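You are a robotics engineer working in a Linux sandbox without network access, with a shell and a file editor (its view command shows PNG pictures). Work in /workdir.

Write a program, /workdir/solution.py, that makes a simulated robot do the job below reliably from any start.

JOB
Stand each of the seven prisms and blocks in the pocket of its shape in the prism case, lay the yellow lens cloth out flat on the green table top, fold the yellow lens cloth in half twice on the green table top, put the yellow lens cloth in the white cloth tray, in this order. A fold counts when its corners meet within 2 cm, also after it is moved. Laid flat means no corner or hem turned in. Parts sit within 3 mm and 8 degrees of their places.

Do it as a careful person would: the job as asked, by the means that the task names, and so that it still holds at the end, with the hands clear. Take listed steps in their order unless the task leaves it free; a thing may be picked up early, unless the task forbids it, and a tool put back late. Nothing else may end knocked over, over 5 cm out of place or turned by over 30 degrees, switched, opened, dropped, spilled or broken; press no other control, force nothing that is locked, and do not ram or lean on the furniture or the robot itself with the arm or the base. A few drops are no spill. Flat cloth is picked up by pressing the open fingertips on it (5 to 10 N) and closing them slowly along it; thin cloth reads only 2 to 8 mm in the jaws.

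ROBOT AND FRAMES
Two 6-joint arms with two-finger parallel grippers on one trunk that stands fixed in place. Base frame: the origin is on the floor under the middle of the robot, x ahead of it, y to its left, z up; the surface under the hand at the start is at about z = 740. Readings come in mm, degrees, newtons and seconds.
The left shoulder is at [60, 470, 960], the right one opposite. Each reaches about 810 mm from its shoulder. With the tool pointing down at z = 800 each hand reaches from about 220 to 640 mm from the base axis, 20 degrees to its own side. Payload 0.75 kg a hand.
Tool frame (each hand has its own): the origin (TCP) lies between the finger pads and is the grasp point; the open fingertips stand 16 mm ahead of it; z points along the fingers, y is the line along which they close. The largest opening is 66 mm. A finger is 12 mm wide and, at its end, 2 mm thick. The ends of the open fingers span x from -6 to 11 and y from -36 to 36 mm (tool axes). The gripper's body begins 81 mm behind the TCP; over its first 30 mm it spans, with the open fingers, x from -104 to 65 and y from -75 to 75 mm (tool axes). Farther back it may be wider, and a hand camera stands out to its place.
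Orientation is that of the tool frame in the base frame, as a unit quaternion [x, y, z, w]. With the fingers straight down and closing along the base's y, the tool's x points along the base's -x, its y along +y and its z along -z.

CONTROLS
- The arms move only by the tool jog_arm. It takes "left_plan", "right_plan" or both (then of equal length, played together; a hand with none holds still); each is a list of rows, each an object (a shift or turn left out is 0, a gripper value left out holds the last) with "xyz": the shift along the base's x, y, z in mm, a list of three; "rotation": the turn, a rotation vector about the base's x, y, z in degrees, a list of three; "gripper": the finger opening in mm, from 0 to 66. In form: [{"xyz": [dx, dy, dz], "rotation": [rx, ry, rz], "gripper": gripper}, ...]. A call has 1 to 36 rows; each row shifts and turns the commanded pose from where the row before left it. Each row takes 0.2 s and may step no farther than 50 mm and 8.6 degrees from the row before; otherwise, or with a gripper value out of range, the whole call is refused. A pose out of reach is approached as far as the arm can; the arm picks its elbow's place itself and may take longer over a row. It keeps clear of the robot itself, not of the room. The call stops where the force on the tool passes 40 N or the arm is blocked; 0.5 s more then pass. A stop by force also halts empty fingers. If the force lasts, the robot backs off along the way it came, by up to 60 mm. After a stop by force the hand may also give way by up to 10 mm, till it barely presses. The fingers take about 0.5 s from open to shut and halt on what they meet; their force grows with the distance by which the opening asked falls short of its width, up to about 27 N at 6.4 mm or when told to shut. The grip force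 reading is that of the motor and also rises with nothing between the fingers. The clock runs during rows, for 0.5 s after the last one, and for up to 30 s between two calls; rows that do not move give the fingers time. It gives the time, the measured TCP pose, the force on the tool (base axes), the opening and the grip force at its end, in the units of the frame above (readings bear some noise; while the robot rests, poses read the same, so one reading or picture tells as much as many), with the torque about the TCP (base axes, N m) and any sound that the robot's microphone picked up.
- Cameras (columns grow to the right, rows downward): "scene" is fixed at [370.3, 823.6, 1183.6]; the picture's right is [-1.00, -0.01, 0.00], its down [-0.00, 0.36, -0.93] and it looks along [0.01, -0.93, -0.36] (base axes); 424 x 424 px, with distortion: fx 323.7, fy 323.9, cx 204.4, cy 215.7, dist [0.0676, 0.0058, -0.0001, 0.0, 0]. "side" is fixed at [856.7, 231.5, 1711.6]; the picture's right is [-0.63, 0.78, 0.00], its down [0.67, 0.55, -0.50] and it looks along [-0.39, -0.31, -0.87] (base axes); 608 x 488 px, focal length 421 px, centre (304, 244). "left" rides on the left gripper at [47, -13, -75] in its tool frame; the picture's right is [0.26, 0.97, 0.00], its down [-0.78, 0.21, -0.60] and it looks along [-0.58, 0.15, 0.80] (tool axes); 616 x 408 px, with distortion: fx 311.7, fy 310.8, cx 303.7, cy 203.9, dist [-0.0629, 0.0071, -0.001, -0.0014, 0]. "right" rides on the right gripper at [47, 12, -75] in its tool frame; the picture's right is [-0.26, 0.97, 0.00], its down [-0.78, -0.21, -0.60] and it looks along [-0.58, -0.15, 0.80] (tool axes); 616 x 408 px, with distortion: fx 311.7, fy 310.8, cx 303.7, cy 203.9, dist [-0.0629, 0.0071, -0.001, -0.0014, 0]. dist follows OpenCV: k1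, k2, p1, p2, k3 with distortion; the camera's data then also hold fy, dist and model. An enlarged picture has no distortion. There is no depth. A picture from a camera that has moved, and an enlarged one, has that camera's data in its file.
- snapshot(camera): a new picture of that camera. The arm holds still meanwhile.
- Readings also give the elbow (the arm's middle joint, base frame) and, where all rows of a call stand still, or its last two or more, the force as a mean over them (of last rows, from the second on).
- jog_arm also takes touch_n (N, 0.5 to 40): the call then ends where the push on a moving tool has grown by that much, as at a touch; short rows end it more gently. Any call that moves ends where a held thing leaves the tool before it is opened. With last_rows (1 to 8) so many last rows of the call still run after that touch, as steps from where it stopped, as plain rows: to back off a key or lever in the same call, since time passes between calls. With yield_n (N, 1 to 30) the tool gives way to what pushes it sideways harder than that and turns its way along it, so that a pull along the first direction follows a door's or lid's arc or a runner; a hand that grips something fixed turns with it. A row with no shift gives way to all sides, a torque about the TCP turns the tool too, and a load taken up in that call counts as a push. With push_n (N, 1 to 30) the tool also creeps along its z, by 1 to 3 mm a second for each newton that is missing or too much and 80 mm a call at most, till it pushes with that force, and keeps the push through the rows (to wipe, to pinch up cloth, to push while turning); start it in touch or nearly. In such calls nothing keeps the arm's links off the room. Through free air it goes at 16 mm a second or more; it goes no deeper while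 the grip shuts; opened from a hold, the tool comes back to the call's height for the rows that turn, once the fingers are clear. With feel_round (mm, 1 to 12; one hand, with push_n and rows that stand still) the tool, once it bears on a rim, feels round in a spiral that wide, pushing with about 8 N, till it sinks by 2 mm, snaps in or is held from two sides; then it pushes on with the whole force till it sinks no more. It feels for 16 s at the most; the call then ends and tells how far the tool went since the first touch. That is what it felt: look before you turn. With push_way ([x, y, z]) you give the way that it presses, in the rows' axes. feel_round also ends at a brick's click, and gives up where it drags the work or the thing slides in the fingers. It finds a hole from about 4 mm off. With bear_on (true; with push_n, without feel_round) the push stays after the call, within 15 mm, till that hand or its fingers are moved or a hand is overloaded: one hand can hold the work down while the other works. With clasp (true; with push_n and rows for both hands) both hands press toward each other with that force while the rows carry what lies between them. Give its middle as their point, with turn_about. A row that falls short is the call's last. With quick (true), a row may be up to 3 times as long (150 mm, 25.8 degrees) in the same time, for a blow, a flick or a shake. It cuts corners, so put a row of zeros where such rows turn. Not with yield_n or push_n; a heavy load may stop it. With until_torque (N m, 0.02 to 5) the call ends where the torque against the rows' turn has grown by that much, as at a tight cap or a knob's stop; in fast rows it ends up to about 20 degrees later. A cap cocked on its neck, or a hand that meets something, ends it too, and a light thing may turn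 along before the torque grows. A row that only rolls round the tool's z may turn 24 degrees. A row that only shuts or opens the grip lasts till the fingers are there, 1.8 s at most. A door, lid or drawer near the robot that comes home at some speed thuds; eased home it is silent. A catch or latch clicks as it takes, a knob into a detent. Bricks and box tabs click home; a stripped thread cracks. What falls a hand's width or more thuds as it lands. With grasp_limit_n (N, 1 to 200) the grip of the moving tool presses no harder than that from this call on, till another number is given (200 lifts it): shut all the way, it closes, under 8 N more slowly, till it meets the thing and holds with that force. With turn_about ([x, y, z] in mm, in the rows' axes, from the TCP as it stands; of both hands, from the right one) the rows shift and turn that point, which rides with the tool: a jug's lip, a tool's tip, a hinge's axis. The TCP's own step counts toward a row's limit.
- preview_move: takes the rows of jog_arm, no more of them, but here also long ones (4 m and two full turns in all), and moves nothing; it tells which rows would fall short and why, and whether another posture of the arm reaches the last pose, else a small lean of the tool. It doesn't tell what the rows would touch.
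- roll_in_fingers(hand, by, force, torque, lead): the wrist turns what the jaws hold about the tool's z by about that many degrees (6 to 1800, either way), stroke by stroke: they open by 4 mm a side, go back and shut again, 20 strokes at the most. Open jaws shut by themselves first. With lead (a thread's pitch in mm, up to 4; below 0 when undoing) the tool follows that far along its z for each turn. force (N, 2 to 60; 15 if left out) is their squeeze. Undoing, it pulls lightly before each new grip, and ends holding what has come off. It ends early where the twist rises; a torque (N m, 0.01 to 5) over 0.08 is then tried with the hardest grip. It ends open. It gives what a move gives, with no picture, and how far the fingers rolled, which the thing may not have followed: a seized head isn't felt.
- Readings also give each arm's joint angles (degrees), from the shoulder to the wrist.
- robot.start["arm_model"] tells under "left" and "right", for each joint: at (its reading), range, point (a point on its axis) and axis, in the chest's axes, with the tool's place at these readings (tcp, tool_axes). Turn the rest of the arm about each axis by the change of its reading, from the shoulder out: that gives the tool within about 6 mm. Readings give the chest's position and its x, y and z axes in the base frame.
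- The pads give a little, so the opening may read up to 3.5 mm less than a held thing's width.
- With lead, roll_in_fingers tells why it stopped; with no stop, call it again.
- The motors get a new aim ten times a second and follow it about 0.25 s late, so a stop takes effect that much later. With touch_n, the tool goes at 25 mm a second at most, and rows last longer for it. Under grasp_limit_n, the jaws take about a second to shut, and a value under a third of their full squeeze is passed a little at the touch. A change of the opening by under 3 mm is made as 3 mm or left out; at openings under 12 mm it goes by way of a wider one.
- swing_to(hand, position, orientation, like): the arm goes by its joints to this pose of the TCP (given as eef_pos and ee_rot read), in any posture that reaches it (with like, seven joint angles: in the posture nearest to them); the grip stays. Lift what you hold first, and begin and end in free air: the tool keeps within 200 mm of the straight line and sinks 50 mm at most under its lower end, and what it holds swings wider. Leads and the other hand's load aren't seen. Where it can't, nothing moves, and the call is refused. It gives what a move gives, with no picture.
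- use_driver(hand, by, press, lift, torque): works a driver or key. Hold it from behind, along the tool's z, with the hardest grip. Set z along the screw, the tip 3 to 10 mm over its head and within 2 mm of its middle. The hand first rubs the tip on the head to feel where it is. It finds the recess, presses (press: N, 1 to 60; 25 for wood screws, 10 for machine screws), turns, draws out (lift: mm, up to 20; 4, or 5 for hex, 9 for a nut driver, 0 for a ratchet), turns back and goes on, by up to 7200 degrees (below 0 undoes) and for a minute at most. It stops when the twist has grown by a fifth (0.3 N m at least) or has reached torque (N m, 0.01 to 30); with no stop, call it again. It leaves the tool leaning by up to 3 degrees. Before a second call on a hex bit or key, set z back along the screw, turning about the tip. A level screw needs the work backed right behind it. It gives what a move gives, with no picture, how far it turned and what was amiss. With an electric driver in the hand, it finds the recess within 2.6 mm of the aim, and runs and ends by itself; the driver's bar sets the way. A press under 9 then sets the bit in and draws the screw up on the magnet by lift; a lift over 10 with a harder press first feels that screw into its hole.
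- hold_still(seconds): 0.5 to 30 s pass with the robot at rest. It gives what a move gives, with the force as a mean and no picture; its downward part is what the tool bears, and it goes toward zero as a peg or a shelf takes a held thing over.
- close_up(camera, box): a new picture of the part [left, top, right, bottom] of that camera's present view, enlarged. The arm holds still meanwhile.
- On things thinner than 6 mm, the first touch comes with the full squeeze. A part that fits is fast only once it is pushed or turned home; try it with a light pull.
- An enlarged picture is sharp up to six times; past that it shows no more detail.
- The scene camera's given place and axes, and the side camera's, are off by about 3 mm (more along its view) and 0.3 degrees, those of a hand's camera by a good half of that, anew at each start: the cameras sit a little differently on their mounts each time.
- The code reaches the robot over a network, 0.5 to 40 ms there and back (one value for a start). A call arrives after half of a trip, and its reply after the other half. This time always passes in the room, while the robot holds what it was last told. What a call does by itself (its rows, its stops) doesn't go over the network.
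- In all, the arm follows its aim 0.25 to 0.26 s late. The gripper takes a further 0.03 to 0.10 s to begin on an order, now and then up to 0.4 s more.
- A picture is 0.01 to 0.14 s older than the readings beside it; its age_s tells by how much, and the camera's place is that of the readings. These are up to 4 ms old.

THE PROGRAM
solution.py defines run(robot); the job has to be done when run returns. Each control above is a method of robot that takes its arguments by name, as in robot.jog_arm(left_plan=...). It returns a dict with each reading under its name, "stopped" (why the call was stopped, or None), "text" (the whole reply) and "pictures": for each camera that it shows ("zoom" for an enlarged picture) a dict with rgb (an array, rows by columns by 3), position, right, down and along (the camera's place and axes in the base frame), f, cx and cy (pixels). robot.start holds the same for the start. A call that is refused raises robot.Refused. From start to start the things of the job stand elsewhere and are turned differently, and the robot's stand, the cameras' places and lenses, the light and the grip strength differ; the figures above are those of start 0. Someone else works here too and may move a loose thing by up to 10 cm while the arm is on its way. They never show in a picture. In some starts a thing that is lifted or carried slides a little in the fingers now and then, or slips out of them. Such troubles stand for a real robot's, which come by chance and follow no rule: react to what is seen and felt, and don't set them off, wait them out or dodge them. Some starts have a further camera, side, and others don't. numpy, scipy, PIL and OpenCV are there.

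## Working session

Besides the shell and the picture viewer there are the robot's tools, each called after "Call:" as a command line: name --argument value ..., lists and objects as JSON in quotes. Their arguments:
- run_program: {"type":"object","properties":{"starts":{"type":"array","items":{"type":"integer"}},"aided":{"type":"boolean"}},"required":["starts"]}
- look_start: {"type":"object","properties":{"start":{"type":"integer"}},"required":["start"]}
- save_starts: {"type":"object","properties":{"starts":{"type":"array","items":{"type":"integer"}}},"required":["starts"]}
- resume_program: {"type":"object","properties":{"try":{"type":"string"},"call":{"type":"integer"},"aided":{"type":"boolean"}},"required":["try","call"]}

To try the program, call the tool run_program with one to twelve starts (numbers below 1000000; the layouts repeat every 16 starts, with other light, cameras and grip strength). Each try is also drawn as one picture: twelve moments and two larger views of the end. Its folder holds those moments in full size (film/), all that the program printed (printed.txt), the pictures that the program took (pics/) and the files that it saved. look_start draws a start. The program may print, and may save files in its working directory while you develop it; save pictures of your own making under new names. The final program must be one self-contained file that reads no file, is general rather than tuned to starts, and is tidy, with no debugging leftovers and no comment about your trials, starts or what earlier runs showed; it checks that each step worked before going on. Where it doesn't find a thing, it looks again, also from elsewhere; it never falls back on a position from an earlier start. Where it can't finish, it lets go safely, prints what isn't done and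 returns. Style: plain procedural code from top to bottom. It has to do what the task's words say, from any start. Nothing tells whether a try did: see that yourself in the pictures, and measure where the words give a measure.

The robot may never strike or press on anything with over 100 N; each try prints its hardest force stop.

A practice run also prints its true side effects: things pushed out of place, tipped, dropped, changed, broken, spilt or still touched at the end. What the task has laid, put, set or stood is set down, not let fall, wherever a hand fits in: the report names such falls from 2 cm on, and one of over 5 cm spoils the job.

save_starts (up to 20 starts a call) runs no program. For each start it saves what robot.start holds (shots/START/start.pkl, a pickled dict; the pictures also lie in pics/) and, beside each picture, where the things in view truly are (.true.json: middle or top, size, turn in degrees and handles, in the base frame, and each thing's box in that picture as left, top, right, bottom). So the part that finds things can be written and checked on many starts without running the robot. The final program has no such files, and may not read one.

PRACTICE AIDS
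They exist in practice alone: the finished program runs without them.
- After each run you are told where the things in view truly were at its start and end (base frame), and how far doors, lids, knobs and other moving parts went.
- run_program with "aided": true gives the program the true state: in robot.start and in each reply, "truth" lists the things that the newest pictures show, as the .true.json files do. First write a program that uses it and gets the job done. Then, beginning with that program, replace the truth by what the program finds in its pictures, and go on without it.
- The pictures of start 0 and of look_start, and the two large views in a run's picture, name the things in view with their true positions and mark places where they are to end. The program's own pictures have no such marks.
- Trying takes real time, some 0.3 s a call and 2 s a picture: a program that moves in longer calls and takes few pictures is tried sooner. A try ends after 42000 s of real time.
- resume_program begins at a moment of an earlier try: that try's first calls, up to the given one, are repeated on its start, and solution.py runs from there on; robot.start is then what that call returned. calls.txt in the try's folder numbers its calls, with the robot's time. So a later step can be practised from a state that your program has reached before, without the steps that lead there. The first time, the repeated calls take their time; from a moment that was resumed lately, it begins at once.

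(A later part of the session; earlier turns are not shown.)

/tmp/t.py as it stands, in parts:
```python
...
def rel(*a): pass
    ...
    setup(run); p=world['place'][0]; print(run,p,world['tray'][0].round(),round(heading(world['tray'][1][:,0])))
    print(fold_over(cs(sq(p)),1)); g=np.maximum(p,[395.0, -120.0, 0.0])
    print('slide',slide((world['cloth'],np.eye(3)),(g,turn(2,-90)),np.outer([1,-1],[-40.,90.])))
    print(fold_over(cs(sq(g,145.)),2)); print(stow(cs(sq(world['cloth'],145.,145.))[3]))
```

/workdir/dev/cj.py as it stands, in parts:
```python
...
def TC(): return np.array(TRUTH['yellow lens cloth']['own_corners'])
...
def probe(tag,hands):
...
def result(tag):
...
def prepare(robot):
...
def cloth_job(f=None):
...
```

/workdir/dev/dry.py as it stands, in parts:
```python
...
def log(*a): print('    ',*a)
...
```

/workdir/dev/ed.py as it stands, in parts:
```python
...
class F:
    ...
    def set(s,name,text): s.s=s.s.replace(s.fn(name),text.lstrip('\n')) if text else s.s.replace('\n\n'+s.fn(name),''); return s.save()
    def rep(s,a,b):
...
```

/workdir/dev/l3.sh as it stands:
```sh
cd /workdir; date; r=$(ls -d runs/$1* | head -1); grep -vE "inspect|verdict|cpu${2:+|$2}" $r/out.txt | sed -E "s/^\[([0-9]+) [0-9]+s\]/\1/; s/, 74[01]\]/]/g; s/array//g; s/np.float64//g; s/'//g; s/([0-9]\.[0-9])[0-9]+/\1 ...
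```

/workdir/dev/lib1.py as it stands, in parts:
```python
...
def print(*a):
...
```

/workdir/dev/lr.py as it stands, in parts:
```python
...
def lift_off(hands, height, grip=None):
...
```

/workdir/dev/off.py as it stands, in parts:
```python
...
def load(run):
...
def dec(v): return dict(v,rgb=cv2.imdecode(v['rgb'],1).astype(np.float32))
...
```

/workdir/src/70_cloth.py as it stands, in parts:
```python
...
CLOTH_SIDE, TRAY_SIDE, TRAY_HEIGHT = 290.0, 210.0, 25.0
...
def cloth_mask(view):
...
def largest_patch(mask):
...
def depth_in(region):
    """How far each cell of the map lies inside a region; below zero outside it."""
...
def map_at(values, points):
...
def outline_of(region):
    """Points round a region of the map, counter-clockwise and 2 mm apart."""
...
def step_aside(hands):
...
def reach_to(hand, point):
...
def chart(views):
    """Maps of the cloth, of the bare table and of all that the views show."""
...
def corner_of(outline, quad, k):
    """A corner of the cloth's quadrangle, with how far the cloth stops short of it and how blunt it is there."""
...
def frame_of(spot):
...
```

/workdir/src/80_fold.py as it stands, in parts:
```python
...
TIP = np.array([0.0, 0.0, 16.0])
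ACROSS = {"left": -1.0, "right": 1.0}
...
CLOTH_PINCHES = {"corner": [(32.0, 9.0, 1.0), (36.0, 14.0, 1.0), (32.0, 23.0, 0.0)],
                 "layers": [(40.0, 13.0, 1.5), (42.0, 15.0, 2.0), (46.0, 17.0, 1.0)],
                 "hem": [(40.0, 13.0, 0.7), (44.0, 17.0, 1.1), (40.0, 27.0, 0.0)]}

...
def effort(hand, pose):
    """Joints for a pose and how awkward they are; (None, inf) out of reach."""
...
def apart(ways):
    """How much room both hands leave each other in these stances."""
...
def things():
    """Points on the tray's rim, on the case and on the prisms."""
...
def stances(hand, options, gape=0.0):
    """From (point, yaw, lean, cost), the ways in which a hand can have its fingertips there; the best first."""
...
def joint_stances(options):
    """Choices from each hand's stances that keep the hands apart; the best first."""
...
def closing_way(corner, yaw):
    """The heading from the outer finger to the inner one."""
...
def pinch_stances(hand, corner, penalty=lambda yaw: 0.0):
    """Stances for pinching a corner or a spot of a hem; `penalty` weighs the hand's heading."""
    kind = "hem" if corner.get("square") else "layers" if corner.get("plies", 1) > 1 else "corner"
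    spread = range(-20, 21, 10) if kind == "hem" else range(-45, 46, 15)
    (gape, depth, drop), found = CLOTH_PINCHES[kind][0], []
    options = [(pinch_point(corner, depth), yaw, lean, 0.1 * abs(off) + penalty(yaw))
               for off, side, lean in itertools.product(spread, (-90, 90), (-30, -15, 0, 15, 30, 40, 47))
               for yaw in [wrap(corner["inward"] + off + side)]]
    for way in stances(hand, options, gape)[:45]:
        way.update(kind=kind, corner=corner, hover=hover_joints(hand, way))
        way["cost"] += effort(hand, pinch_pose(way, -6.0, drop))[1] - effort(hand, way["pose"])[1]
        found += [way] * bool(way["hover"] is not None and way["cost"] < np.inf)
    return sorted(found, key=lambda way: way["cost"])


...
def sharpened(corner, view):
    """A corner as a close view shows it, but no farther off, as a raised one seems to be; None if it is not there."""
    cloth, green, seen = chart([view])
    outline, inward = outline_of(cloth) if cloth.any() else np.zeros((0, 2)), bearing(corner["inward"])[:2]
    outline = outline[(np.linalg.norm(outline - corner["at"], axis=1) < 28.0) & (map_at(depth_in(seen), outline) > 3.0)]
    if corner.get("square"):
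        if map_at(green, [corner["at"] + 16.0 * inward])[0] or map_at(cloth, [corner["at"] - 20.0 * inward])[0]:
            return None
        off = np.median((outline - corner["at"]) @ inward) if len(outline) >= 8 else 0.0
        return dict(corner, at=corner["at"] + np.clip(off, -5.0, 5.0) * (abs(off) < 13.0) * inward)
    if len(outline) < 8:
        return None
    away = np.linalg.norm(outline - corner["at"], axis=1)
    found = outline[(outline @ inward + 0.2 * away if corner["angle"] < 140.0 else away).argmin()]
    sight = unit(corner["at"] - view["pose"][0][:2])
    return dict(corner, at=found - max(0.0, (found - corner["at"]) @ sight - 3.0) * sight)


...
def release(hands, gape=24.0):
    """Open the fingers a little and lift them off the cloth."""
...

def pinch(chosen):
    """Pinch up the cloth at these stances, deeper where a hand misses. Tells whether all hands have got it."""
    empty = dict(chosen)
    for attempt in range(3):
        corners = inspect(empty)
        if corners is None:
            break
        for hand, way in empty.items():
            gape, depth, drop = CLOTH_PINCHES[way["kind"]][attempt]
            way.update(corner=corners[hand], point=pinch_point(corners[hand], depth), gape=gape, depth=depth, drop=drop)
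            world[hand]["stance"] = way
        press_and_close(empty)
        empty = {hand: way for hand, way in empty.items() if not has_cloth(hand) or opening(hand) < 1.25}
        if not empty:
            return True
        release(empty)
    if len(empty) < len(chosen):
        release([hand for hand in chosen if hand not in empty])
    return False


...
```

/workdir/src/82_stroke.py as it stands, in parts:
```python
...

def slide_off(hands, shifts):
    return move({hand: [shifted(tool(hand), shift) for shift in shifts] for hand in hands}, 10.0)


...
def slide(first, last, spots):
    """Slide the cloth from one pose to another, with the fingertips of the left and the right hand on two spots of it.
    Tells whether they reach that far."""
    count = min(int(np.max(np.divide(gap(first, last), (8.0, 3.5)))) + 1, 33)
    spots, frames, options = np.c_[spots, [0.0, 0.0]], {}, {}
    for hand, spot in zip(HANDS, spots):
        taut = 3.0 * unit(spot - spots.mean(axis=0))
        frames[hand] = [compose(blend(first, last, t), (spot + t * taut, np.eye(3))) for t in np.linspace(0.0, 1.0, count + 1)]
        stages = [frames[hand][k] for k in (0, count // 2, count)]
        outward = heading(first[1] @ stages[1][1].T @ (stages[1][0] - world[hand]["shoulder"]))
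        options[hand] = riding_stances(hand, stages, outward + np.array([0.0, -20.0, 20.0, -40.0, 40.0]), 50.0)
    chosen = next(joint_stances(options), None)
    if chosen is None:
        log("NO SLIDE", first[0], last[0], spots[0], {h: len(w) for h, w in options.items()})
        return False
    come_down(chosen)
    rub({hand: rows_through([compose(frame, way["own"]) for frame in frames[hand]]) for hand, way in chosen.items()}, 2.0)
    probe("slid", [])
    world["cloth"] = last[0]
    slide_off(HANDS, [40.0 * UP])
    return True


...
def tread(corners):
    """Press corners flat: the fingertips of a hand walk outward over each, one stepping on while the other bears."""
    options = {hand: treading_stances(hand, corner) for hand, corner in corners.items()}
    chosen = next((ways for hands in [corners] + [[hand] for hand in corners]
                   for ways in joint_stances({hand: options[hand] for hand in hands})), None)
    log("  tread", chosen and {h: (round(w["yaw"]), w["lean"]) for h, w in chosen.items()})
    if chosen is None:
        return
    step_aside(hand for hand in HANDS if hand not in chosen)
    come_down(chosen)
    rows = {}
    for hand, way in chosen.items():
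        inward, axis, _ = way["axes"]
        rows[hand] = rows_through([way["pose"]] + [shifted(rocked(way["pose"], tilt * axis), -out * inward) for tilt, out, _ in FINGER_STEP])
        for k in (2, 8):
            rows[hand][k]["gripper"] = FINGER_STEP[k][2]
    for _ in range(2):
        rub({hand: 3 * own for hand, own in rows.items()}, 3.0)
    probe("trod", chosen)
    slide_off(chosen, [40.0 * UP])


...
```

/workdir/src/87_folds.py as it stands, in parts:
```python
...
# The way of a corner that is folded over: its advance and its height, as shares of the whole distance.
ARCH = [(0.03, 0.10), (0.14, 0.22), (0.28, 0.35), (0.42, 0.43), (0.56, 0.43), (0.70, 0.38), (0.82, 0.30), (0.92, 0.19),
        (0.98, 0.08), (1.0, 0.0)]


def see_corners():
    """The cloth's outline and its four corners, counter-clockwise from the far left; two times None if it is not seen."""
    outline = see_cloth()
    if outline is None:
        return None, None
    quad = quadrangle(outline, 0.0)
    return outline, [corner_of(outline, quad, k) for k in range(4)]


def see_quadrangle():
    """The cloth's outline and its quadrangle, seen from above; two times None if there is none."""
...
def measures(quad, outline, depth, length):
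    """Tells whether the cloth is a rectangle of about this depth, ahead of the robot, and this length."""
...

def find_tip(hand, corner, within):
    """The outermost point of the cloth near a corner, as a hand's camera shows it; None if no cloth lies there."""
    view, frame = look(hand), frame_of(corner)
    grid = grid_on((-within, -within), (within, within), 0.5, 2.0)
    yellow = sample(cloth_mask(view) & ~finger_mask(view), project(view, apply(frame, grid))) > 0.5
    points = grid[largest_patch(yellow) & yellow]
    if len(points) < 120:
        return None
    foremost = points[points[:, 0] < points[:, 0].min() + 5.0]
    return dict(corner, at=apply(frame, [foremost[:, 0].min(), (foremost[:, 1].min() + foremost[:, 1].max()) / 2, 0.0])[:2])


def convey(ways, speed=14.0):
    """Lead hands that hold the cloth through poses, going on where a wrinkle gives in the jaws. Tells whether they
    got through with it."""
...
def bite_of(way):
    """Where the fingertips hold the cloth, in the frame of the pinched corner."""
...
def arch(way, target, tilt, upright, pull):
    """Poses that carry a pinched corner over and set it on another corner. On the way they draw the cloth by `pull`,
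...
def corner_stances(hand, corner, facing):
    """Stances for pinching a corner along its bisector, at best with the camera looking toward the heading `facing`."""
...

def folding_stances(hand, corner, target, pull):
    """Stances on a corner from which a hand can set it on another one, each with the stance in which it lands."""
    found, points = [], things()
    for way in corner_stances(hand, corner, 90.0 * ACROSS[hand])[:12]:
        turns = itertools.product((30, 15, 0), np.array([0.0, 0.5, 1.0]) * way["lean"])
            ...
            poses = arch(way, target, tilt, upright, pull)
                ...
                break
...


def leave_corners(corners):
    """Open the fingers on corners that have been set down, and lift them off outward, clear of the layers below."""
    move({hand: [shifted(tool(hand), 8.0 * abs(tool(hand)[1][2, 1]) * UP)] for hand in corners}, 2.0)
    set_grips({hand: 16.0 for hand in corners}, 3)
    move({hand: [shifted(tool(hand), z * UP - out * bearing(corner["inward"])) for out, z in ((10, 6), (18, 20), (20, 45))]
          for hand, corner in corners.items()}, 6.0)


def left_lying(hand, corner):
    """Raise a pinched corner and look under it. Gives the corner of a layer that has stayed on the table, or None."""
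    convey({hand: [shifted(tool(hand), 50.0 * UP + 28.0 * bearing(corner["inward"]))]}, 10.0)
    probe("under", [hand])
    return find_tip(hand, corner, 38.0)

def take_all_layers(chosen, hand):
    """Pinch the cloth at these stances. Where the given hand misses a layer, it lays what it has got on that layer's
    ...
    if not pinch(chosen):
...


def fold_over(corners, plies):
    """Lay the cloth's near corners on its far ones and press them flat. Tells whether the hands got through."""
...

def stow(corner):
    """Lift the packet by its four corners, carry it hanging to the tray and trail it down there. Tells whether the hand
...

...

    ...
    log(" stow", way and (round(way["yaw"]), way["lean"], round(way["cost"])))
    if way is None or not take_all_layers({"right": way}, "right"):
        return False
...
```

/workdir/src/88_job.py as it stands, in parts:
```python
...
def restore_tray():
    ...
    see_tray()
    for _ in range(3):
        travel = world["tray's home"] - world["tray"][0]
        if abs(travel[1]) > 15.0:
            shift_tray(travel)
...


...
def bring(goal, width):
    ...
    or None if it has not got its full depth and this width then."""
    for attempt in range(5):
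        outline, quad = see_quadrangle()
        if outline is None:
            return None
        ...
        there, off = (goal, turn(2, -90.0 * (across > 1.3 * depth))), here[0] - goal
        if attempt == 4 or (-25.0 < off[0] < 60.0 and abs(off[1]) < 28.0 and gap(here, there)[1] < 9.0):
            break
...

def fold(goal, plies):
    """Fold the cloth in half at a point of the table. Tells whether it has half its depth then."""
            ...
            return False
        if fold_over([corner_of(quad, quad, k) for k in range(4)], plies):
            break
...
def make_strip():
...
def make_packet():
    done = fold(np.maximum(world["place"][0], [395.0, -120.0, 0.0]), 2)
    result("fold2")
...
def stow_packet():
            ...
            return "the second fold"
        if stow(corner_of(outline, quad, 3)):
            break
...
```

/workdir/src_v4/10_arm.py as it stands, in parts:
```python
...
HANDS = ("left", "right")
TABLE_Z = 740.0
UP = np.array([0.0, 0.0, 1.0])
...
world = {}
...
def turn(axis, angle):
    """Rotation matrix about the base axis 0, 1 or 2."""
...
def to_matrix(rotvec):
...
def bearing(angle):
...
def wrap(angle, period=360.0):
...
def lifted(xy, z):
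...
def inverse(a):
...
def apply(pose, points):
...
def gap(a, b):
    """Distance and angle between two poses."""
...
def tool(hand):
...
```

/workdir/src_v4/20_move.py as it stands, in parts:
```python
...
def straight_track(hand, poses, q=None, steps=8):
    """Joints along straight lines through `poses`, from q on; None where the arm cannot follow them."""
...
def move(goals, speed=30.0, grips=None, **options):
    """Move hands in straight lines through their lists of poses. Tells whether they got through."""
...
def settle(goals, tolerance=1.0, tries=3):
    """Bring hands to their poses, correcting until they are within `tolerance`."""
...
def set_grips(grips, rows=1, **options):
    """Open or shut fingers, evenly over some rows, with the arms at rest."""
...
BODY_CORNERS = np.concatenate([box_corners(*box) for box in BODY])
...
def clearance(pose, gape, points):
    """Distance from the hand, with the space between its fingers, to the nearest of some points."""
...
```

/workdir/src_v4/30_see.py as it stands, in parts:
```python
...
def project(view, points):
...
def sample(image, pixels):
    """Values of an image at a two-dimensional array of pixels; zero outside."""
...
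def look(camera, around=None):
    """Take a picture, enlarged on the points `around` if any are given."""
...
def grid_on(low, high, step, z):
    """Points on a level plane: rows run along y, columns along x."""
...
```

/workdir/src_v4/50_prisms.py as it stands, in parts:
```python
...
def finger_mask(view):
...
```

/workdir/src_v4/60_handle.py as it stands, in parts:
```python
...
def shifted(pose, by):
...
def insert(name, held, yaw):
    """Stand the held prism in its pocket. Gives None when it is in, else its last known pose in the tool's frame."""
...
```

```bash
cd /workdir && ls -d */ | head -20; ls -d tries/102* 2>/dev/null | head -3; cat dev/fr.sh; dev/l3.sh 102_start33 | tail -32 | cut -c1-200
```

```text
__pycache__/
dev/
pics/
runs/
shots/
src/
src_old/
src_v2/
src_v3/
src_v4/
start0/
v/
cd /workdir; date; for r in runs/$1*; do echo "== ${r#runs/}"; (grep -q "CHECKPOINT flat" $r/out.txt && sed -n '/CHECKPOINT flat/,$p' $r/out.txt || cat $r/out.txt) | grep -E "${2:-REL|PINCH|lying|FAILED|Trace|STOP|RES [es]| fold |verdict False}" | sed -E "s/^\[([0-9]+) [0-9]+s\] +/\1 /; s/RE[LS] //; s/'//g; s/\.0+\b//g; s/np.float64//g; s/array//g; s/([0-9]\.[0-9])[0-9]+/\1/g; s/PINCH (.) ([a-z])[a-z]+ ([0-9]+) off .* open /P\1\2\3 /; s/([0-9])\.([] ,])/\1\2/g; s/ +/ /g; s/\[ /[/g; s/(max [0-9]+) .*/\1/; s/, /,/g" | cut -c1-150; done
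170 RES brought max 291 [1/0: +0 +14 +1,3/2: -4 +8 -2]
170 CHECKPOINT brought2 170
170 fold -12.1 {l: (-133,40,(30,(0.0)),23),r: (136,30,(30,(0.0)),9)} {l: 7,r: 7}
173 pinch () -> False open 66.0 65.7
173 fold_over () -> False open 66.0 65.7
176 SEE area 0.4 [294. 141. 282. 143.] 5.7 ([[569,-66|569,-52,742|283,-79,745|279,-71,743]],0.5,755.0)
176 MEASURES [296. 137. 291. 149.] 8
176 RES brought max 291 [1/0: +0 +14 +1,3/2: -4 +8 -2]
176 CHECKPOINT brought2 176
176 fold -12.1 {l: (-133,40,(30,(0.0)),23),r: (136,30,(30,(0.0)),9)} {l: 7,r: 7}
179 pinch () -> False open 66.0 65.7
179 fold_over () -> False open 66.0 65.7
182 SEE area 0.4 [296. 142. 282. 138.] 6.2 ([[569,-66|569,-52,742|283,-79,745|279,-71,743]],0.5,755.0)
182 MEASURES [294. 138. 291. 149.] 8
182 RES brought max 291 [1/0: +0 +14 +1,3/2: -4 +8 -2]
182 CHECKPOINT brought2 182
182 fold -13.4 {l: (-134,40,(30,(0.0)),22),r: (135,30,(30,(0.0)),9)} {l: 7,r: 6}
185 pinch () -> False open 66.0 65.7
185 fold_over () -> False open 66.0 65.7
188 SEE area 0.4 [295. 139. 284. 142.] 5.0 ([[569,-66|569,-52,742|283,-79,745|279,-71,743]],0.5,755.0)
188 MEASURES [294. 137. 289. 149.] 7
188 RES brought max 291 [1/0: +0 +14 +1,3/2: -4 +8 -2]
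188 CHECKPOINT brought2 188
188 fold -12.2 {l: (-133,40,(30,(0.0)),22),r: (136,30,(30,(0.0)),9)} {l: 7,r: 6}
191 pinch () -> False open 66.0 65.7
191 fold_over () -> False open 66.0 65.7
194 SEE area 0.4 [297. 139. 282. 142.] 5.8 ([[569,-66|569,-52,742|283,-79,745|279,-71,743]],0.5,755.0)
194 MEASURES [295. 136. 290. 149.] 7
194 RES fold2 max 291 [1/0: +0 +14 +1,3/2: -4 +8 -2]
194 CHECKPOINT packet 194
194 FAILED the second fold
194 RES end max 291 [1/0: +0 +14 +1,3/2: -4 +8 -2]
```

```bash
cd /workdir && python3 dev/fm.py 2 616 102_start33:171:173:lr 102_start35:brought1:strip:lr:film:look 2>&1 | tail -3; cat dev/fm.py | head -30; sed -n 80,140p src/30_see.py
```

```text
    ~~~~^^^^^^^^^^^^^^^^^^^^^^^^^^^^^^^^^^^^^^^
  File "<string>", line 14, in show
IndexError: list index out of range
# fm.py cols width run:from:to[:cam] ... : film frames of several runs
exec(open('/workdir/dev/off.py').read())
import os; os.path.exists("/workdir/v/a.png") and os.remove("/workdir/v/a.png")
ims=[]
for arg in sys.argv[3:]:
    run,a,b,*cam=arg.split(':'); L=load(run)
    if not a.isdigit(): a=L['ckpt'][a][0]
    if not b.isdigit(): b=L['ckpt'][b][0] if b in L['ckpt'] else 9999
    for v in L['views']:
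        if str(v['tag']).startswith('film:') and int(a)<=v['n']<=int(b) and (not cam or v['camera'][0] in cam[0]) and (len(cam)<2 or v['tag'][5:] in cam[1].split(',')):
            d=dec(v); im=d['rgb']; im=np.ascontiguousarray((im*170/np.percentile(im,85)).clip(0,255).astype(np.uint8))
            for k,p in enumerate(v['truth'].get('yellow lens cloth',{}).get('own_corners',[])):
                u=project(d,np.array(p,float))
                if np.abs(u).max()<3000: cv2.circle(im,(int(u[0]),int(u[1])),3,(255,0,0),-1)
            if im.shape[0]==im.shape[1]: h=len(im); im=np.ascontiguousarray(im[int(.15*h):int(.81*h)])
            cv2.putText(im,'%s %d %s'%(run.split('start')[1],v['n'],v['tag'][5:]),(3,24),0,.9,(255,0,255),2); ims.append(im)
show(ims,int(sys.argv[1]),int(sys.argv[2]))
    along = unit(project(view, points + 0.1 * tangents) - pixels)
    return pixels, np.c_[-along[:, 1], along[:, 0]]


def edge_slopes(view, points, normals, pivot):
    """How far points move along their normals, in pixels, for a shift (mm) and turn (degrees) about `pivot`."""
    position, R = view["pose"]
    local = (points - position) @ R
    depth = local[:, 2:]
    per_mm = np.c_[normals, -(normals * local[:, :2]).sum(axis=1, keepdims=True) / depth] @ R.T * view["focal"] / depth
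    return np.c_[per_mm, np.radians(np.cross(points - pivot, per_mm))]


def strongest_step(strength, offsets):
    """For each row of edge strengths: the offset of its peak, to a fraction of a pixel, and the peak's height."""
    peak, height = strength.argmax(axis=1), strength.max(axis=1)
    close = np.abs(offsets - offsets[peak][:, None]) < 1.6
    weight = np.clip(strength - 0.6 * height[:, None], 0, None) * close + 1e-9
    return (weight * offsets).sum(axis=1) / weight.sum(axis=1), height * (peak > 0) * (peak < len(offsets) - 1)


def robust_step(slopes, misses, scale, prior, step=0.0):
    """Least squares that shrugs off misses well beyond `scale`. Gives the step and its information."""
    step = step + np.zeros(slopes.shape[1])
    for width in (3.0, 2.0, 1.4, 1.0, 1.0):
        weight = 1.0 / (1.0 + ((misses - slopes @ step) / (width * scale)) ** 2) ** 2
        information = slopes.T @ (slopes * weight[:, None]) + prior
        step = np.linalg.solve(information, slopes.T @ (weight * misses))
    return step, information


def nudged(pose, step):
    return pose[0] + step[:3], to_matrix(step[3:]) @ pose[1]


def viewpoint(hand, target, distance, direction, pixel=(300, 150), roll=None):
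    """Joints that put `target` at that pixel of the hand's camera, seen as nearly as possible from
    `distance` along `direction`. `roll` asks for a heading of the tool. None if there are none."""
    lens, mount, best = world["lenses"][hand], camera_mount(hand), (np.inf, None)
    ray = mount[1] @ unit(np.r_[(np.array(pixel) - lens["centre"]) / lens["focal"], 1.0])
    away = unit(lifted(target - world[hand]["shoulder"], 0.0))
    for give in (0.0, 0.15, 0.3, 0.5, 0.8, 1.2):
        sight = unit(unit(direction) + give * away)
        base = Rotation.align_vectors([sight], [ray])[0].as_matrix()
        for spin in range(0, 360, 20):
            R = to_matrix(sight * spin) @ base
            pose = (target - sight * distance * (1 + 0.3 * give) - R @ mount[0], R)
            q = posture_for(hand, pose, margin=3.0)
            if q is None or lowest_point(pose) < TABLE_Z + 75.0 or pose[0][0] < 240.0:
                continue
            cost = 200.0 * give + 0.25 * np.abs(q - world[hand]["q"]).max() + 0.1 * abs(q[3])
            cost += 0.0 if roll is None else abs(wrap(heading(R[:, 1]) - 90.0 - roll))
            best = min(best, (cost, q), key=lambda option: option[0])
    return best[1]
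```

View /workdir/v/a.png

```text
The path /workdir/v/a.png does not exist. Please provide a valid path.
```

```bash
cd /workdir && python3 - <<'E'
s=open('dev/fm.py').read()
s=s.replace("""if str(v['tag']).startswith('film:') and""","""v['tag']=v['tag'] if str(v['tag']).startswith('film:') or len(cam)<2 else 'film:'+str(v['tag'])
        if str(v['tag']).startswith('film:') and""")
open('dev/fm.py','w').write(s)
E
python3 dev/fm.py 2 616 102_start33:171:173:lr:hover 102_start35:brought1:strip:lr:look 2>&1 | tail -3
```

```text
(no output)
```

View /workdir/v/a.png

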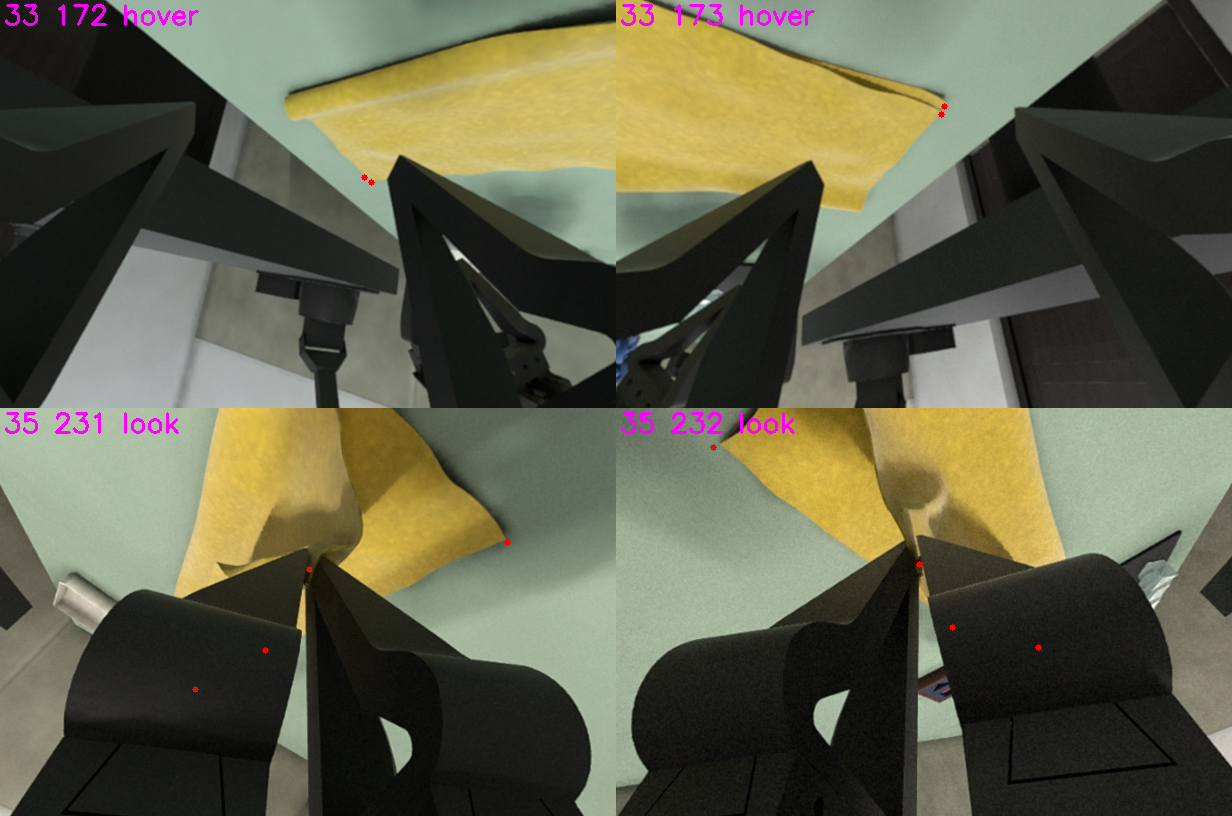

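```bash
cd /workdir && cat dev/off.py | head -30; grep -E " inspect" runs/102_start33/out.txt | tail -2 | cut -c1-200; cat > /tmp/a.py <<'E'
exec(open('/workdir/dev/off.py').read())
L=load('102_start33')
for v in L['views']:
    if v['n'] in (172,173):
        d=dec(v); c,g,s=chart([d]); o=outline_of(c)
        for p in ([279,70],[279,-75]):
            k=np.linalg.norm(o-p,axis=1).argmin(); print(v['camera'],p,o[k].round(),map_at(depth_in(s),o[k:k+1]))
E
python3 /tmp/a.py; grep -n "def share_seen" -A16 src/*.py | cut -d- -f3- ; grep -n "def finger_mask" -A16 src/*.py | cut -d- -f3-
```

```text
import glob,pickle,sys,time,json
import os; os.path.exists("/workdir/v/a.png") and os.remove("/workdir/v/a.png")
exec(''.join(open(f).read() for f in sorted(glob.glob('/workdir/src/*.py'))))
np.set_printoptions(precision=2,suppress=True,linewidth=200)
class Fake:
    def __init__(s,n): s.start=pickle.load(open(f'/workdir/shots/{n%16}/start.pkl','rb'))
def truth0(n): return {t['name']:t for t in json.load(open(f'/workdir/shots/{n%16}/pics/000_side.true.json'))['things']}
def load(run):
    L=pickle.load(open(f'/workdir/runs/{run}/log.pkl','rb')); world.update(L['world'])
    return L
def dec(v): return dict(v,rgb=cv2.imdecode(v['rgb'],1).astype(np.float32))
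def show(ims,cols,w=None,fn='/workdir/v/a.png'):
    ims=[np.clip(i,0,255).astype(np.uint8) for i in ims]; ims=[np.dstack([i]*3) if i.ndim==2 else i for i in ims]
    w=w or 1800//cols; h=int(w*ims[0].shape[0]/ims[0].shape[1]); o=[]
    for im in ims:
        s=min(w/im.shape[1],h/im.shape[0]); im=cv2.resize(im,None,fx=s,fy=s,interpolation=cv2.INTER_AREA)[:h,:w]; b=np.zeros((h,w,3),np.uint8); b[:im.shape[0],:im.shape[1]]=im; o.append(b)
    while len(o)%cols: o.append(np.zeros((h,w,3),np.uint8))
    cv2.imwrite(fn,np.vstack([np.hstack(o[i:i+cols]) for i in range(0,len(o),cols)])[:,:,::-1])
def draw_prism(im,view,name,pose,col=(255,0,0)):
    fr=wire_frame(name,1.5); w=edges_in_sight(fr,apply(inverse(pose),view['pose'][0]))
    for p in project(view,apply(pose,fr[0][w>0])): cv2.circle(im,(int(p[0]*8),int(p[1]*8)),6,col,-1,cv2.LINE_AA,3)
    return im
def u8(v): return np.ascontiguousarray(np.clip(v['rgb'],0,255).astype(np.uint8))
[185 341s]  inspect {'l': ([279.0, 64.0], None, -134, 40, 22), 'r': ([281.0, -74.0], None, 135, 30, 9)}
[191 350s]  inspect {'l': ([279.0, 64.0], None, -133, 40, 22), 'r': ([282.0, -74.0], None, 136, 30, 9)}
left [279, 70] [295.  31.] [74.27]
left [279, -75] [336. -64.] [1.1]
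right [279, 70] [280.  76.] [15.15]
right [279, -75] [283. -73.] [53.03]
src/50_prisms.py:65:def share_seen(views, masks, points):
    """For each point: the share of the views that show it in their mask, and how many views show it at all."""
    votes, count = 0.0, 0.0
    for view, mask in zip(views, masks):
        pixels = project(view, points)
        free = ~finger_mask(view)
        votes, count = votes + sample(mask & free, pixels), count + sample(free, pixels)
    return votes / np.maximum(count, 0.5), count


def glass_spots(views, z):
    """Places at the height z where the views agree on a pale thing of a prism's size; the surest first."""
    grid = grid_on((190, -250), (850, 950), 2.0, z)
    share, count = share_seen(views, [table_and_glass(view)[1] for view in views], grid)
    labels, found = ndimage.label(ndimage.binary_opening((share > 0.62) & (count > 1.5), np.ones((4, 4))))
    blobs = [labels == k + 1 for k in range(found)]
    blobs.sort(key=lambda blob: -share[blob].mean())
src/50_prisms.py:39:def finger_mask(view):
    mask = np.zeros(view["rgb"].shape[:2], np.uint8)
    if view["camera"] in HANDS:
        hand = compose(view["pose"], inverse(camera_mount(view["camera"])))
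        for side, k in itertools.product((-1, 1), range(3)):
            corners = np.concatenate([finger_corners(section, view["opening"], side) for section in FINGER[k:k + 2]])
            pixels = project(view, apply(hand, corners)).clip(-2e4, 2e4)
            cv2.fillConvexPoly(mask, cv2.convexHull(pixels.astype(np.int32)), 1)
        rim = int(view["focal"] / 70) * 2 + 1
        mask = cv2.dilate(mask, np.ones((rim, rim), np.uint8))
    return mask > 0


def table_and_glass(view):
    """Masks of the bare table and of what is paler than it without being as dark as the pad."""
    r, g, b = np.moveaxis(cv2.GaussianBlur(view["rgb"], (0, 0), 0.8) + 4.0, -1, 0).clip(1.0)
    green, blue = np.log(g * g / (r * b)) / 2, np.log(b / r)
```

```bash
cd /workdir && cp -r src src_v5 && cat dev/ed.py && python3 - <<'E'
import sys; sys.path.insert(0,'dev'); from ed import F
f=F('src/80_fold.py')
f.rep('''    if len(outline) < 8:
        return None
''','''    if len(outline) < 8:
        return corner if "plies" in corner and not map_at(green, [corner["at"] + 25.0 * inward])[0] else None
''')
f.rep('''                 "layers": [(40.0, 13.0, 1.5), (42.0, 15.0, 2.0), (46.0, 17.0, 1.0)],
''','''                 "double": [(40.0, 13.0, 1.8), (42.0, 14.0, 2.4), (46.0, 17.0, 1.2)],
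                 "stack": [(42.0, 13.0, 3.0), (44.0, 14.0, 4.0), (46.0, 16.0, 2.2)],
''')
f.rep('''"layers" if corner.get("plies", 1) > 1 else "corner"''','''{2: "double", 4: "stack"}.get(corner.get("plies"), "corner")''')
f.rep('''def pinch(chosen):
    """Pinch up the cloth at these stances, deeper where a hand misses. Tells whether all hands have got it."""''','''def pinch(chosen, first=0):
    """Pinch up the cloth at these stances, in another way where a hand misses. Tells whether all hands have got it."""''')
f.rep('''CLOTH_PINCHES[way["kind"]][attempt]''','''CLOTH_PINCHES[way["kind"]][(first + attempt) % 3]''')
f=F('src/82_stroke.py')
f.set('slide_off','''def lift_off(hands):
    move({hand: [shifted(tool(hand), 40.0 * UP)] for hand in hands}, 10.0)
    if any(map(has_cloth, hands)):
        set_grips({hand: 30.0 for hand in hands})
''')
f.rep('slide_off(HANDS, [40.0 * UP])','lift_off(HANDS)')
f.rep('slide_off(chosen, [40.0 * UP])','lift_off(chosen)')
f=F('src/87_folds.py')
f.rep('''ARCH = [(0.03, 0.10), (0.14, 0.22), (0.28, 0.35), (0.42, 0.43), (0.56, 0.43), (0.70, 0.38), (0.82, 0.30), (0.92, 0.19),
        (0.98, 0.08), (1.0, 0.0)]''','''ARCH = [(0.03, 0.09), (0.14, 0.19), (0.28, 0.26), (0.42, 0.29), (0.56, 0.28), (0.70, 0.22), (0.82, 0.13), (0.92, 0.06), (1.0, 0.0)]''')
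f.set('see_corners','')
f.set('arch','''def arch(way, target, tilt, lean):
    """Poses that carry a pinched corner over and set it on another corner. On the way the hand tilts outward by `tilt`
    and comes to lean by `lean`."""
    corner, bite = way["corner"], bite_of(way)
    off = closing_way(corner, way["yaw"]) - corner["inward"]
    first, last = apply(frame_of(corner), bite), apply(frame_of(target), bite * [1, -1, 1])
    spin, poses = wrap(target["inward"] - corner["inward"] + 180.0) - 2 * off, []
    for t, (x, z) in zip(np.linspace(0.0, 1.0, len(ARCH)), ARCH):
        R = turn(2, t * spin) @ way["pose"][1] @ turn(1, t * (way["lean"] - lean))
        R = to_matrix(t * t * tilt * bearing(target["inward"] - off - 90.0)) @ R
        poses.append((first + x * (last - first) + (z * np.linalg.norm(last - first) + 8.0 + 6.0 * abs(R[2, 0])) * UP - R @ TIP, R))
    return poses
''')
f.set('folding_stances','''def landing(hand, way, target):
    """A stance on a corner, with the best way for the hand to set that corner on another one; None if there is none."""
    turns, points = itertools.product((30, 15, 0), (0, 15, 30, 40, 47)), things()
    for cost, tilt, lean in sorted((0.2 * abs(lean - way["lean"]) - 0.3 * tilt, tilt, lean) for tilt, lean in turns):
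        poses = arch(way, target, tilt, lean)
        if apply(poses[-1], BODY_CORNERS)[:, 2].min() > TABLE_Z + 14.0 and clearance(poses[-1], 24.0, points) > 8.0:
            track = straight_track(hand, poses + [shifted(poses[-1], 20.0 * UP - 18.0 * bearing(target["inward"]))], way["q"], 1)
            if track is not None:
                return dict(way, cost=way["cost"] + cost + min(effort(hand, poses[-1])[1], 60.0), turn=(tilt, lean),
                            end={"q": track[-2], "pose": poses[-1], "gape": 24.0})
    return None


def folding_stances(near, far):
    """Stances of both hands on the near corners from which they can set them on the far ones; None if there are none."""
    options = {}
    for hand in HANDS:
        ways = (landing(hand, way, far[hand]) for way in corner_stances(hand, near[hand], 90.0 * ACROSS[hand])[:12])
        options[hand] = sorted(filter(None, ways), key=lambda way: way["cost"])
    return next((ways for ways in joint_stances(options) if apart({hand: way["end"] for hand, way in ways.items()}) > 15.0), None)
''')
f.set('leave_corners','''def leave_corners(corners):
    """Open the fingers on corners that have been set down, and lift them off outward, clear of the layers below."""
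    move({hand: [shifted(tool(hand), 8.0 * abs(tool(hand)[1][2, 1]) * UP)] for hand in corners}, 2.0)
    set_grips({hand: 16.0 for hand in corners}, 3)
    ways = {}
    for hand, corner in corners.items():
        pose, out = tool(hand), -bearing(corner["inward"])
        options = [[shifted(pose, shift) for shift in (6.0 * UP + 0.6 * far * out, 20.0 * UP + far * out, 40.0 * UP + far * out - 15.0 * pose[1][:, 2])]
                   for far in (18.0, 9.0, 0.0, -9.0)]
        ways[hand] = next((way for way in options if straight_track(hand, way) is not None), options[-1])
    move(ways, 6.0)
''')
f.set('take_all_layers','''def take_all_layers(chosen, attempt):
    """Pinch the cloth at these stances. Where the right hand misses a layer, it lays what it has got on that layer's
    corner, and the hands let go. Tells whether they hold all layers."""
    if not pinch(chosen, attempt):
        return False
    pose, corner = tool("right"), chosen["right"]["corner"]
    lying = left_lying("right", corner)
    log("  lying", lying and apply(inverse(frame_of(corner)), lifted(lying["at"], TABLE_Z)).round())
    rel("under", {"right": corner})
    if lying is None:
        return True
    convey({"right": [shifted(pose, lifted(lying["at"] - corner["at"], z)) for z in (20.0, 7.0)]}, 8.0)
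    release(chosen)
    tread({"right": lying})
    return False
''')
f.set('fold_over','''def fold_over(corners, plies, attempt):
    """Lay the cloth's near corners on its far ones and press them flat. Tells whether the hands got through."""
    far, near = dict(zip(HANDS, corners[0::3])), {hand: dict(corner, plies=plies) for hand, corner in zip(HANDS, corners[1:3])}
    chosen = folding_stances(near, far)
    log(" fold", chosen and {h[0]: (round(w["yaw"]), w["lean"], w["turn"], round(w["cost"])) for h, w in chosen.items()})
    if chosen is None or not (pinch(chosen) if plies == 1 else take_all_layers(chosen, attempt)):
        return False

    def ways(part):
        return {hand: arch(way, far[hand], *way["turn"])[part] for hand, way in chosen.items()}

    if not convey(ways(slice(0, 6))):
        return False
    probe("look", [])
    seen = {hand: find_tip(hand, corner, 35.0) for hand, corner in far.items()}
    log("  seen", {h[0]: c and (c["at"] - far[h]["at"]).round() for h, c in seen.items()})
    for hand, corner in seen.items():
        way = landing(hand, chosen[hand], corner or far[hand])
        if way:
            chosen[hand], far[hand] = way, corner or far[hand]
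    rel("seen", far)
    if not convey(ways(slice(6, None)), 10.0):
        return False
    settle(ways(-1), 1.5, 2)
    probe("landed", HANDS)
    rel("landed", far)
    leave_corners(far)
    probe("let go", HANDS)
    rel("let go", far)
    tread(far if plies == 1 else {"right": far["right"]})
    rel("trod", far)
    world["cloth"] = lifted(np.mean([corner["at"] for corner in far.values()], axis=0) - [CLOTH_SIDE / 4, 0.0], TABLE_Z)
    return True
''')
f.rep('def stow(corner):','def stow(corner, attempt):')
f.rep('take_all_layers({"right": way}, "right")','take_all_layers({"right": way}, attempt)')
f=F('src/88_job.py')
f.rep('-25.0 < off[0] < 60.0 and abs(off[1]) < 28.0','-15.0 < off[0] < 20.0 and abs(off[1]) < 22.0')
f.rep('for k in range(4)], plies):','for k in range(4)], plies, attempt):')
f.rep('''    for _ in range(3):
        outline, quad = see_quadrangle()
        if outline is None or not''','''    for attempt in range(5):
        outline, quad = see_quadrangle()
        if outline is None or not''')
f.rep('stow(corner_of(outline, quad, 3))','stow(corner_of(outline, quad, 3), attempt)')
E
grep -n slide_off src/*.py dev/cj.py
sed -i 's/cs(sq(p)),1)/cs(sq(p+[15,-10,0])),1,0)/; s/145.)),2)/145.)),2,0)/; s/\[3\]))$/[3],0))/; s/^def find_tip.*/def find_tip(h,c,w):\n    v=bare_view(h); v.update(camera=h,opening=2.); g=grid_on((-25,-25),(25,25),2,2.); print("   vis",h,sample(~finger_mask(v),project(v,apply(frame_of(c),g))).mean().round(2),project(v,frame_of(c)[0]).round())/' /tmp/t.py; time python3 /tmp/t.py 2>&1 | grep -v EARLY | cut -c1-160
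```

```text
import re
class F:
    def __init__(s,p): s.p='/workdir/'+p; s.s=open(s.p).read()
    def fn(s,name): return re.search(r'^def %s\(.*?\n(?=\n\n|\Z)'%name,s.s,re.S|re.M).group(0)
    def set(s,name,text): s.s=s.s.replace(s.fn(name),text.lstrip('\n')) if text else s.s.replace('\n\n'+s.fn(name),''); return s.save()
    def rep(s,a,b):
        assert s.s.count(a)>=1,('missing',a); s.s=s.s.replace(a,b); return s.save()
    def save(s): open(s.p,'w').write(s.s); return s
097_start32 [ 390. -185.  740.] [ 392. -604.  743.] 6
      fold {'l': (-135, 15, (15, 40), 33), 'r': (135, 30, (30, 30), 20)}
   vis left 0.89 [550.  94.]
   vis right 0.75 [ 41. 104.]
       seen {'l': None, 'r': None}
       tread {'right': (45, 0)}
True
     NO SLIDE [ 477.5 -195.   740. ] [ 395. -120.  740.] [-40.  90.   0.] {'left': 0, 'right': 20}
slide False
      fold {'l': (-135, 40, (15, 40), 37), 'r': (135, 15, (30, 15), 11)}
   vis right 0.74 [473.  37.]
       lying None
   vis left 0.59 [596.  77.]
   vis right 0.84 [ 54. 125.]
       seen {'l': None, 'r': None}
       tread {'right': (45, 0)}
True
      stow (45, 15, 1)
   vis right 1.0 [132. 137.]
       lying None
True
097_start35 [420.   0. 740.] [ 360. -422.  743.] -14
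      fold {'l': (-150, 15, (30, 15), 11), 'r': (150, 15, (30, 15), 12)}
   vis left 0.99 [527. 126.]
   vis right 0.99 [ 82. 115.]
       seen {'l': None, 'r': None}
       tread {'left': (-45, 15), 'right': (45, 15)}
True
slide True
      fold {'l': (-135, 15, (30, 30), 1), 'r': (135, 40, (30, 40), 24)}
   vis right 0.26 [493. -34.]
       lying None
   vis left 0.73 [573. 118.]
   vis right 0.48 [-3. 86.]
       seen {'l': None, 'r': None}
       tread {'right': (33, 30)}
True
      stow (45, 30, 15)
   vis right 1.0 [113. 109.]
       lying None
True
097_start46 [ 420. -110.  740.] [ 346. -532.  743.] -14
      fold {'l': (-135, 15, (15, 30), 16), 'r': (135, 15, (30, 15), 12)}
   vis left 0.96 [535. 103.]
   vis right 0.98 [ 76. 124.]
       seen {'l': None, 'r': None}
       tread {'left': (-45, 30), 'right': (45, 0)}
True
     NO SLIDE [ 507.5 -120.   740. ] [ 420. -110.  740.] [-40.  90.   0.] {'left': 0, 'right': 15}
slide False
      fold {'l': (-150, 15, (30, 40), 40), 'r': (135, 40, (30, 40), 24)}
   vis right 0.36 [479. -20.]
       lying None
   vis left 0.7 [579.  99.]
   vis right 0.53 [ 5. 93.]
       seen {'l': None, 'r': None}
       tread {'right': (45, 15)}
True
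      stow (45, 15, 1)
   vis right 1.0 [135. 134.]
       lying None
True
097_start34 [ 390. -150.  740.] [ 384. -574.  743.] 10
      fold {'l': (-150, 15, (30, 30), 20), 'r': (135, 15, (30, 15), 19)}
   vis left 0.96 [537. 110.]
   vis right 0.95 [ 72. 128.]
       seen {'l': None, 'r': None}
       tread {'left': (-45, 40), 'right': (45, 0)}
True
     NO SLIDE [ 477.5 -160.   740. ] [ 395. -120.  740.] [-40.  90.   0.] {'left': 0, 'right': 18}
slide False
      fold {'l': (-135, 40, (15, 40), 32), 'r': (135, 15, (30, 15), 11)}
   vis right 0.74 [475.  37.]
       lying None
   vis left 0.67 [583.  79.]
   vis right 0.84 [ 54. 126.]
       seen {'l': None, 'r': None}
       tread {'right': (45, 0)}
True
      stow (45, 15, 1)
   vis right 1.0 [132. 138.]
       lying None
True
097_start47 [ 390. -185.  740.] [ 404. -424.  743.] -6
      fold None
False
     NO SLIDE [ 389.91 -601.96  741.5 ] [ 395. -120.  740.] [-40.  90.   0.] {'left': 0, 'right': 18}
slide False
      fold {'l': (-135, 40, (15, 40), 36), 'r': (135, 15, (30, 15), 12)}
   vis right 0.65 [486.  24.]
       lying None
   vis left 0.6 [593.  71.]
   vis right 0.8 [ 50. 118.]
       seen {'l': None, 'r': None}
       tread {'right': (45, 0)}
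True
      stow (45, 15, 1)
   vis right 1.0 [130. 130.]
       lying None
True
real	0m12.644s
user	0m12.422s
sys	0m0.185s
```

```bash
cd /workdir && python3 - <<'E'
import sys; sys.path.insert(0,'dev'); from ed import F
f=F('src/87_folds.py')
f.rep('''ARCH = [(0.03, 0.09), (0.14, 0.19), (0.28, 0.26), (0.42, 0.29), (0.56, 0.28), (0.70, 0.22), (0.82, 0.13), (0.92, 0.06), (1.0, 0.0)]''',
'''ARCH = [(0.03, 0.09), (0.14, 0.19), (0.30, 0.27), (0.46, 0.29), (0.62, 0.26), (0.76, 0.18), (0.85, 0.11), (0.93, 0.05), (1.0, 0.0)]''')
f.set('find_tip','''def find_tip(hand, corner, within):
    """The outermost point of the cloth near a corner, as a hand's camera shows it, and whether the table shows beyond it.
    None if no cloth lies there."""
    view, frame = look(hand), frame_of(corner)
    grid, free = grid_on((-within, -within), (within, within), 0.5, 2.0), ~finger_mask(view)
    yellow = sample(cloth_mask(view) & free, project(view, apply(frame, grid))) > 0.5
    points = grid[largest_patch(yellow) & yellow]
    if len(points) < 120:
        return None
    foremost = points[points[:, 0] < points[:, 0].min() + 5.0]
    point = np.array([foremost[:, 0].min(), (foremost[:, 1].min() + foremost[:, 1].max()) / 2, 0.0])
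    beyond = apply(frame, point + grid_on((-3, -4), (0, 5), 1.0, 2.0))
    return dict(corner, at=apply(frame, point)[:2], plain=sample(free, project(view, beyond)).min() > 0.5)
''')
f.rep('''        way = landing(hand, chosen[hand], corner or far[hand])
        if way:
            chosen[hand], far[hand] = way, corner or far[hand]
''','''        target = corner if corner and corner["plain"] else far[hand]
        way = landing(hand, chosen[hand], target)
        if way:
            chosen[hand], far[hand] = way, target
''')
f.rep('''c and (c["at"] - far[h]["at"]).round() for''','''c and ((c["at"] - far[h]["at"]).round(), int(c["plain"])) for''')
f=F('src/88_job.py')
f.rep('''        if attempt == 4 or (-15.0 < off[0] < 20.0 and abs(off[1]) < 22.0 and gap(here, there)[1] < 9.0):
''','''        near = -15.0 < off[0] < 22.0 and abs(off[1]) < 24.0 and reach_to("left", quad[0]) < 706.0
        if attempt == 4 or (near and gap(here, there)[1] < 9.0):
''')
f.rep('''fold(np.maximum(world["place"][0], [395.0, -120.0, 0.0]), 2)''','''fold(np.array([395.0, min(world["place"][0][1] + 70.0, -60.0), TABLE_Z]), 2)''')
E
sed -i 's/g=np.maximum.*/g=np.array([395.0, min(p[1] + 70.0, -60.0), TABLE_Z])/; s/p+\[15,-10,0\]/p+[7,-5,0]/' /tmp/t.py;  time python3 /tmp/t.py 2>&1 | grep -E "fold|vis|start" | cut -c1-160
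cat > dev/e80.py <<'E'
def trials():
    import random
    random.seed(int(abs(TC().sum())))
    opts=[(42.,13.,2.0),(42.,13.,3.0),(42.,13.,4.0),(42.,13.,5.5)]; random.shuffle(opts)
    keep=list(CLOTH_PINCHES['stack'])
    for o in opts:
        outline,quad=see_quadrangle()
        if outline is None or not measures(quad,outline,145.,145.): break
        corner=dict(corner_of(outline,quad,3),plies=4); ws=corner_stances('right',corner,0.)
        if not ws: break
        step_aside(['left']); CLOTH_PINCHES['stack']=[o]*3; ch={'right':ws[0]}; log('TRIAL',o); rel('before',{'right':corner})
        if take_all_layers(ch,0):
            c=ch['right']['corner']; p=tool('right')
            convey({'right':[shifted(p,-z*UP-28.*bearing(c['inward'])) for z in (30.,43.)]},8.); release(['right']); rel('released',{'right':c}); tread({'right':c})
        result('trial')
    CLOTH_PINCHES['stack']=keep
def job(): return make_strip() or make_packet() or trials() or stow_packet()
def main(robot):
    prepare(robot); cloth_job(job)
E
dev/mk.sh dev/cj.py dev/e80.py
```

```text
097_start32 [ 390. -185.  740.] [ 392. -604.  743.] 6
      fold {'l': (-135, 15, (15, 40), 28), 'r': (135, 30, (30, 30), 21)}
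   vis left 0.96 [527.  97.]
   vis right 0.89 [ 68. 106.]
      fold {'l': (-135, 40, (15, 40), 41), 'r': (135, 15, (30, 15), 10)}
   vis right 0.74 [473.  37.]
   vis left 0.73 [570.  83.]
   vis right 0.94 [ 75. 124.]
   vis right 1.0 [132. 137.]
097_start35 [420.   0. 740.] [ 360. -422.  743.] -14
      fold {'l': (-150, 15, (30, 15), 11), 'r': (135, 15, (30, 15), 10)}
   vis left 1.0 [506. 124.]
   vis right 1.0 [ 94. 117.]
      fold {'l': (-135, 40, (30, 40), 26), 'r': (135, 15, (30, 15), 5)}
   vis right 0.67 [477.  27.]
   vis left 0.65 [583. 104.]
   vis right 0.93 [ 75. 115.]
   vis right 1.0 [132. 129.]
097_start46 [ 420. -110.  740.] [ 346. -532.  743.] -14
      fold {'l': (-135, 15, (30, 30), 17), 'r': (135, 15, (30, 15), 13)}
   vis left 0.95 [531. 115.]
   vis right 1.0 [ 98. 122.]
      fold {'l': (-135, 15, (30, 30), 5), 'r': (135, 40, (30, 40), 27)}
   vis right 0.36 [479. -20.]
   vis left 0.84 [551. 115.]
   vis right 0.69 [34. 97.]
   vis right 1.0 [135. 134.]
097_start34 [ 390. -150.  740.] [ 384. -574.  743.] 10
      fold {'l': (-135, 15, (30, 30), 15), 'r': (135, 15, (30, 15), 20)}
   vis left 0.98 [522. 117.]
   vis right 1.0 [ 94. 127.]
      fold {'l': (-135, 15, (30, 30), 11), 'r': (135, 40, (30, 40), 27)}
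   vis right 0.35 [491. -22.]
   vis left 0.9 [542. 117.]
   vis right 0.64 [ 27. 100.]
   vis right 1.0 [118. 117.]
097_start47 [ 390. -185.  740.] [ 404. -424.  743.] -6
      fold None
      fold {'l': (-135, 40, (15, 40), 35), 'r': (135, 15, (30, 15), 12)}
   vis right 0.65 [486.  24.]
   vis left 0.74 [567.  76.]
   vis right 0.91 [ 71. 116.]
   vis right 1.0 [130. 130.]
real	0m11.691s
user	0m11.661s
sys	0m0.108s
```

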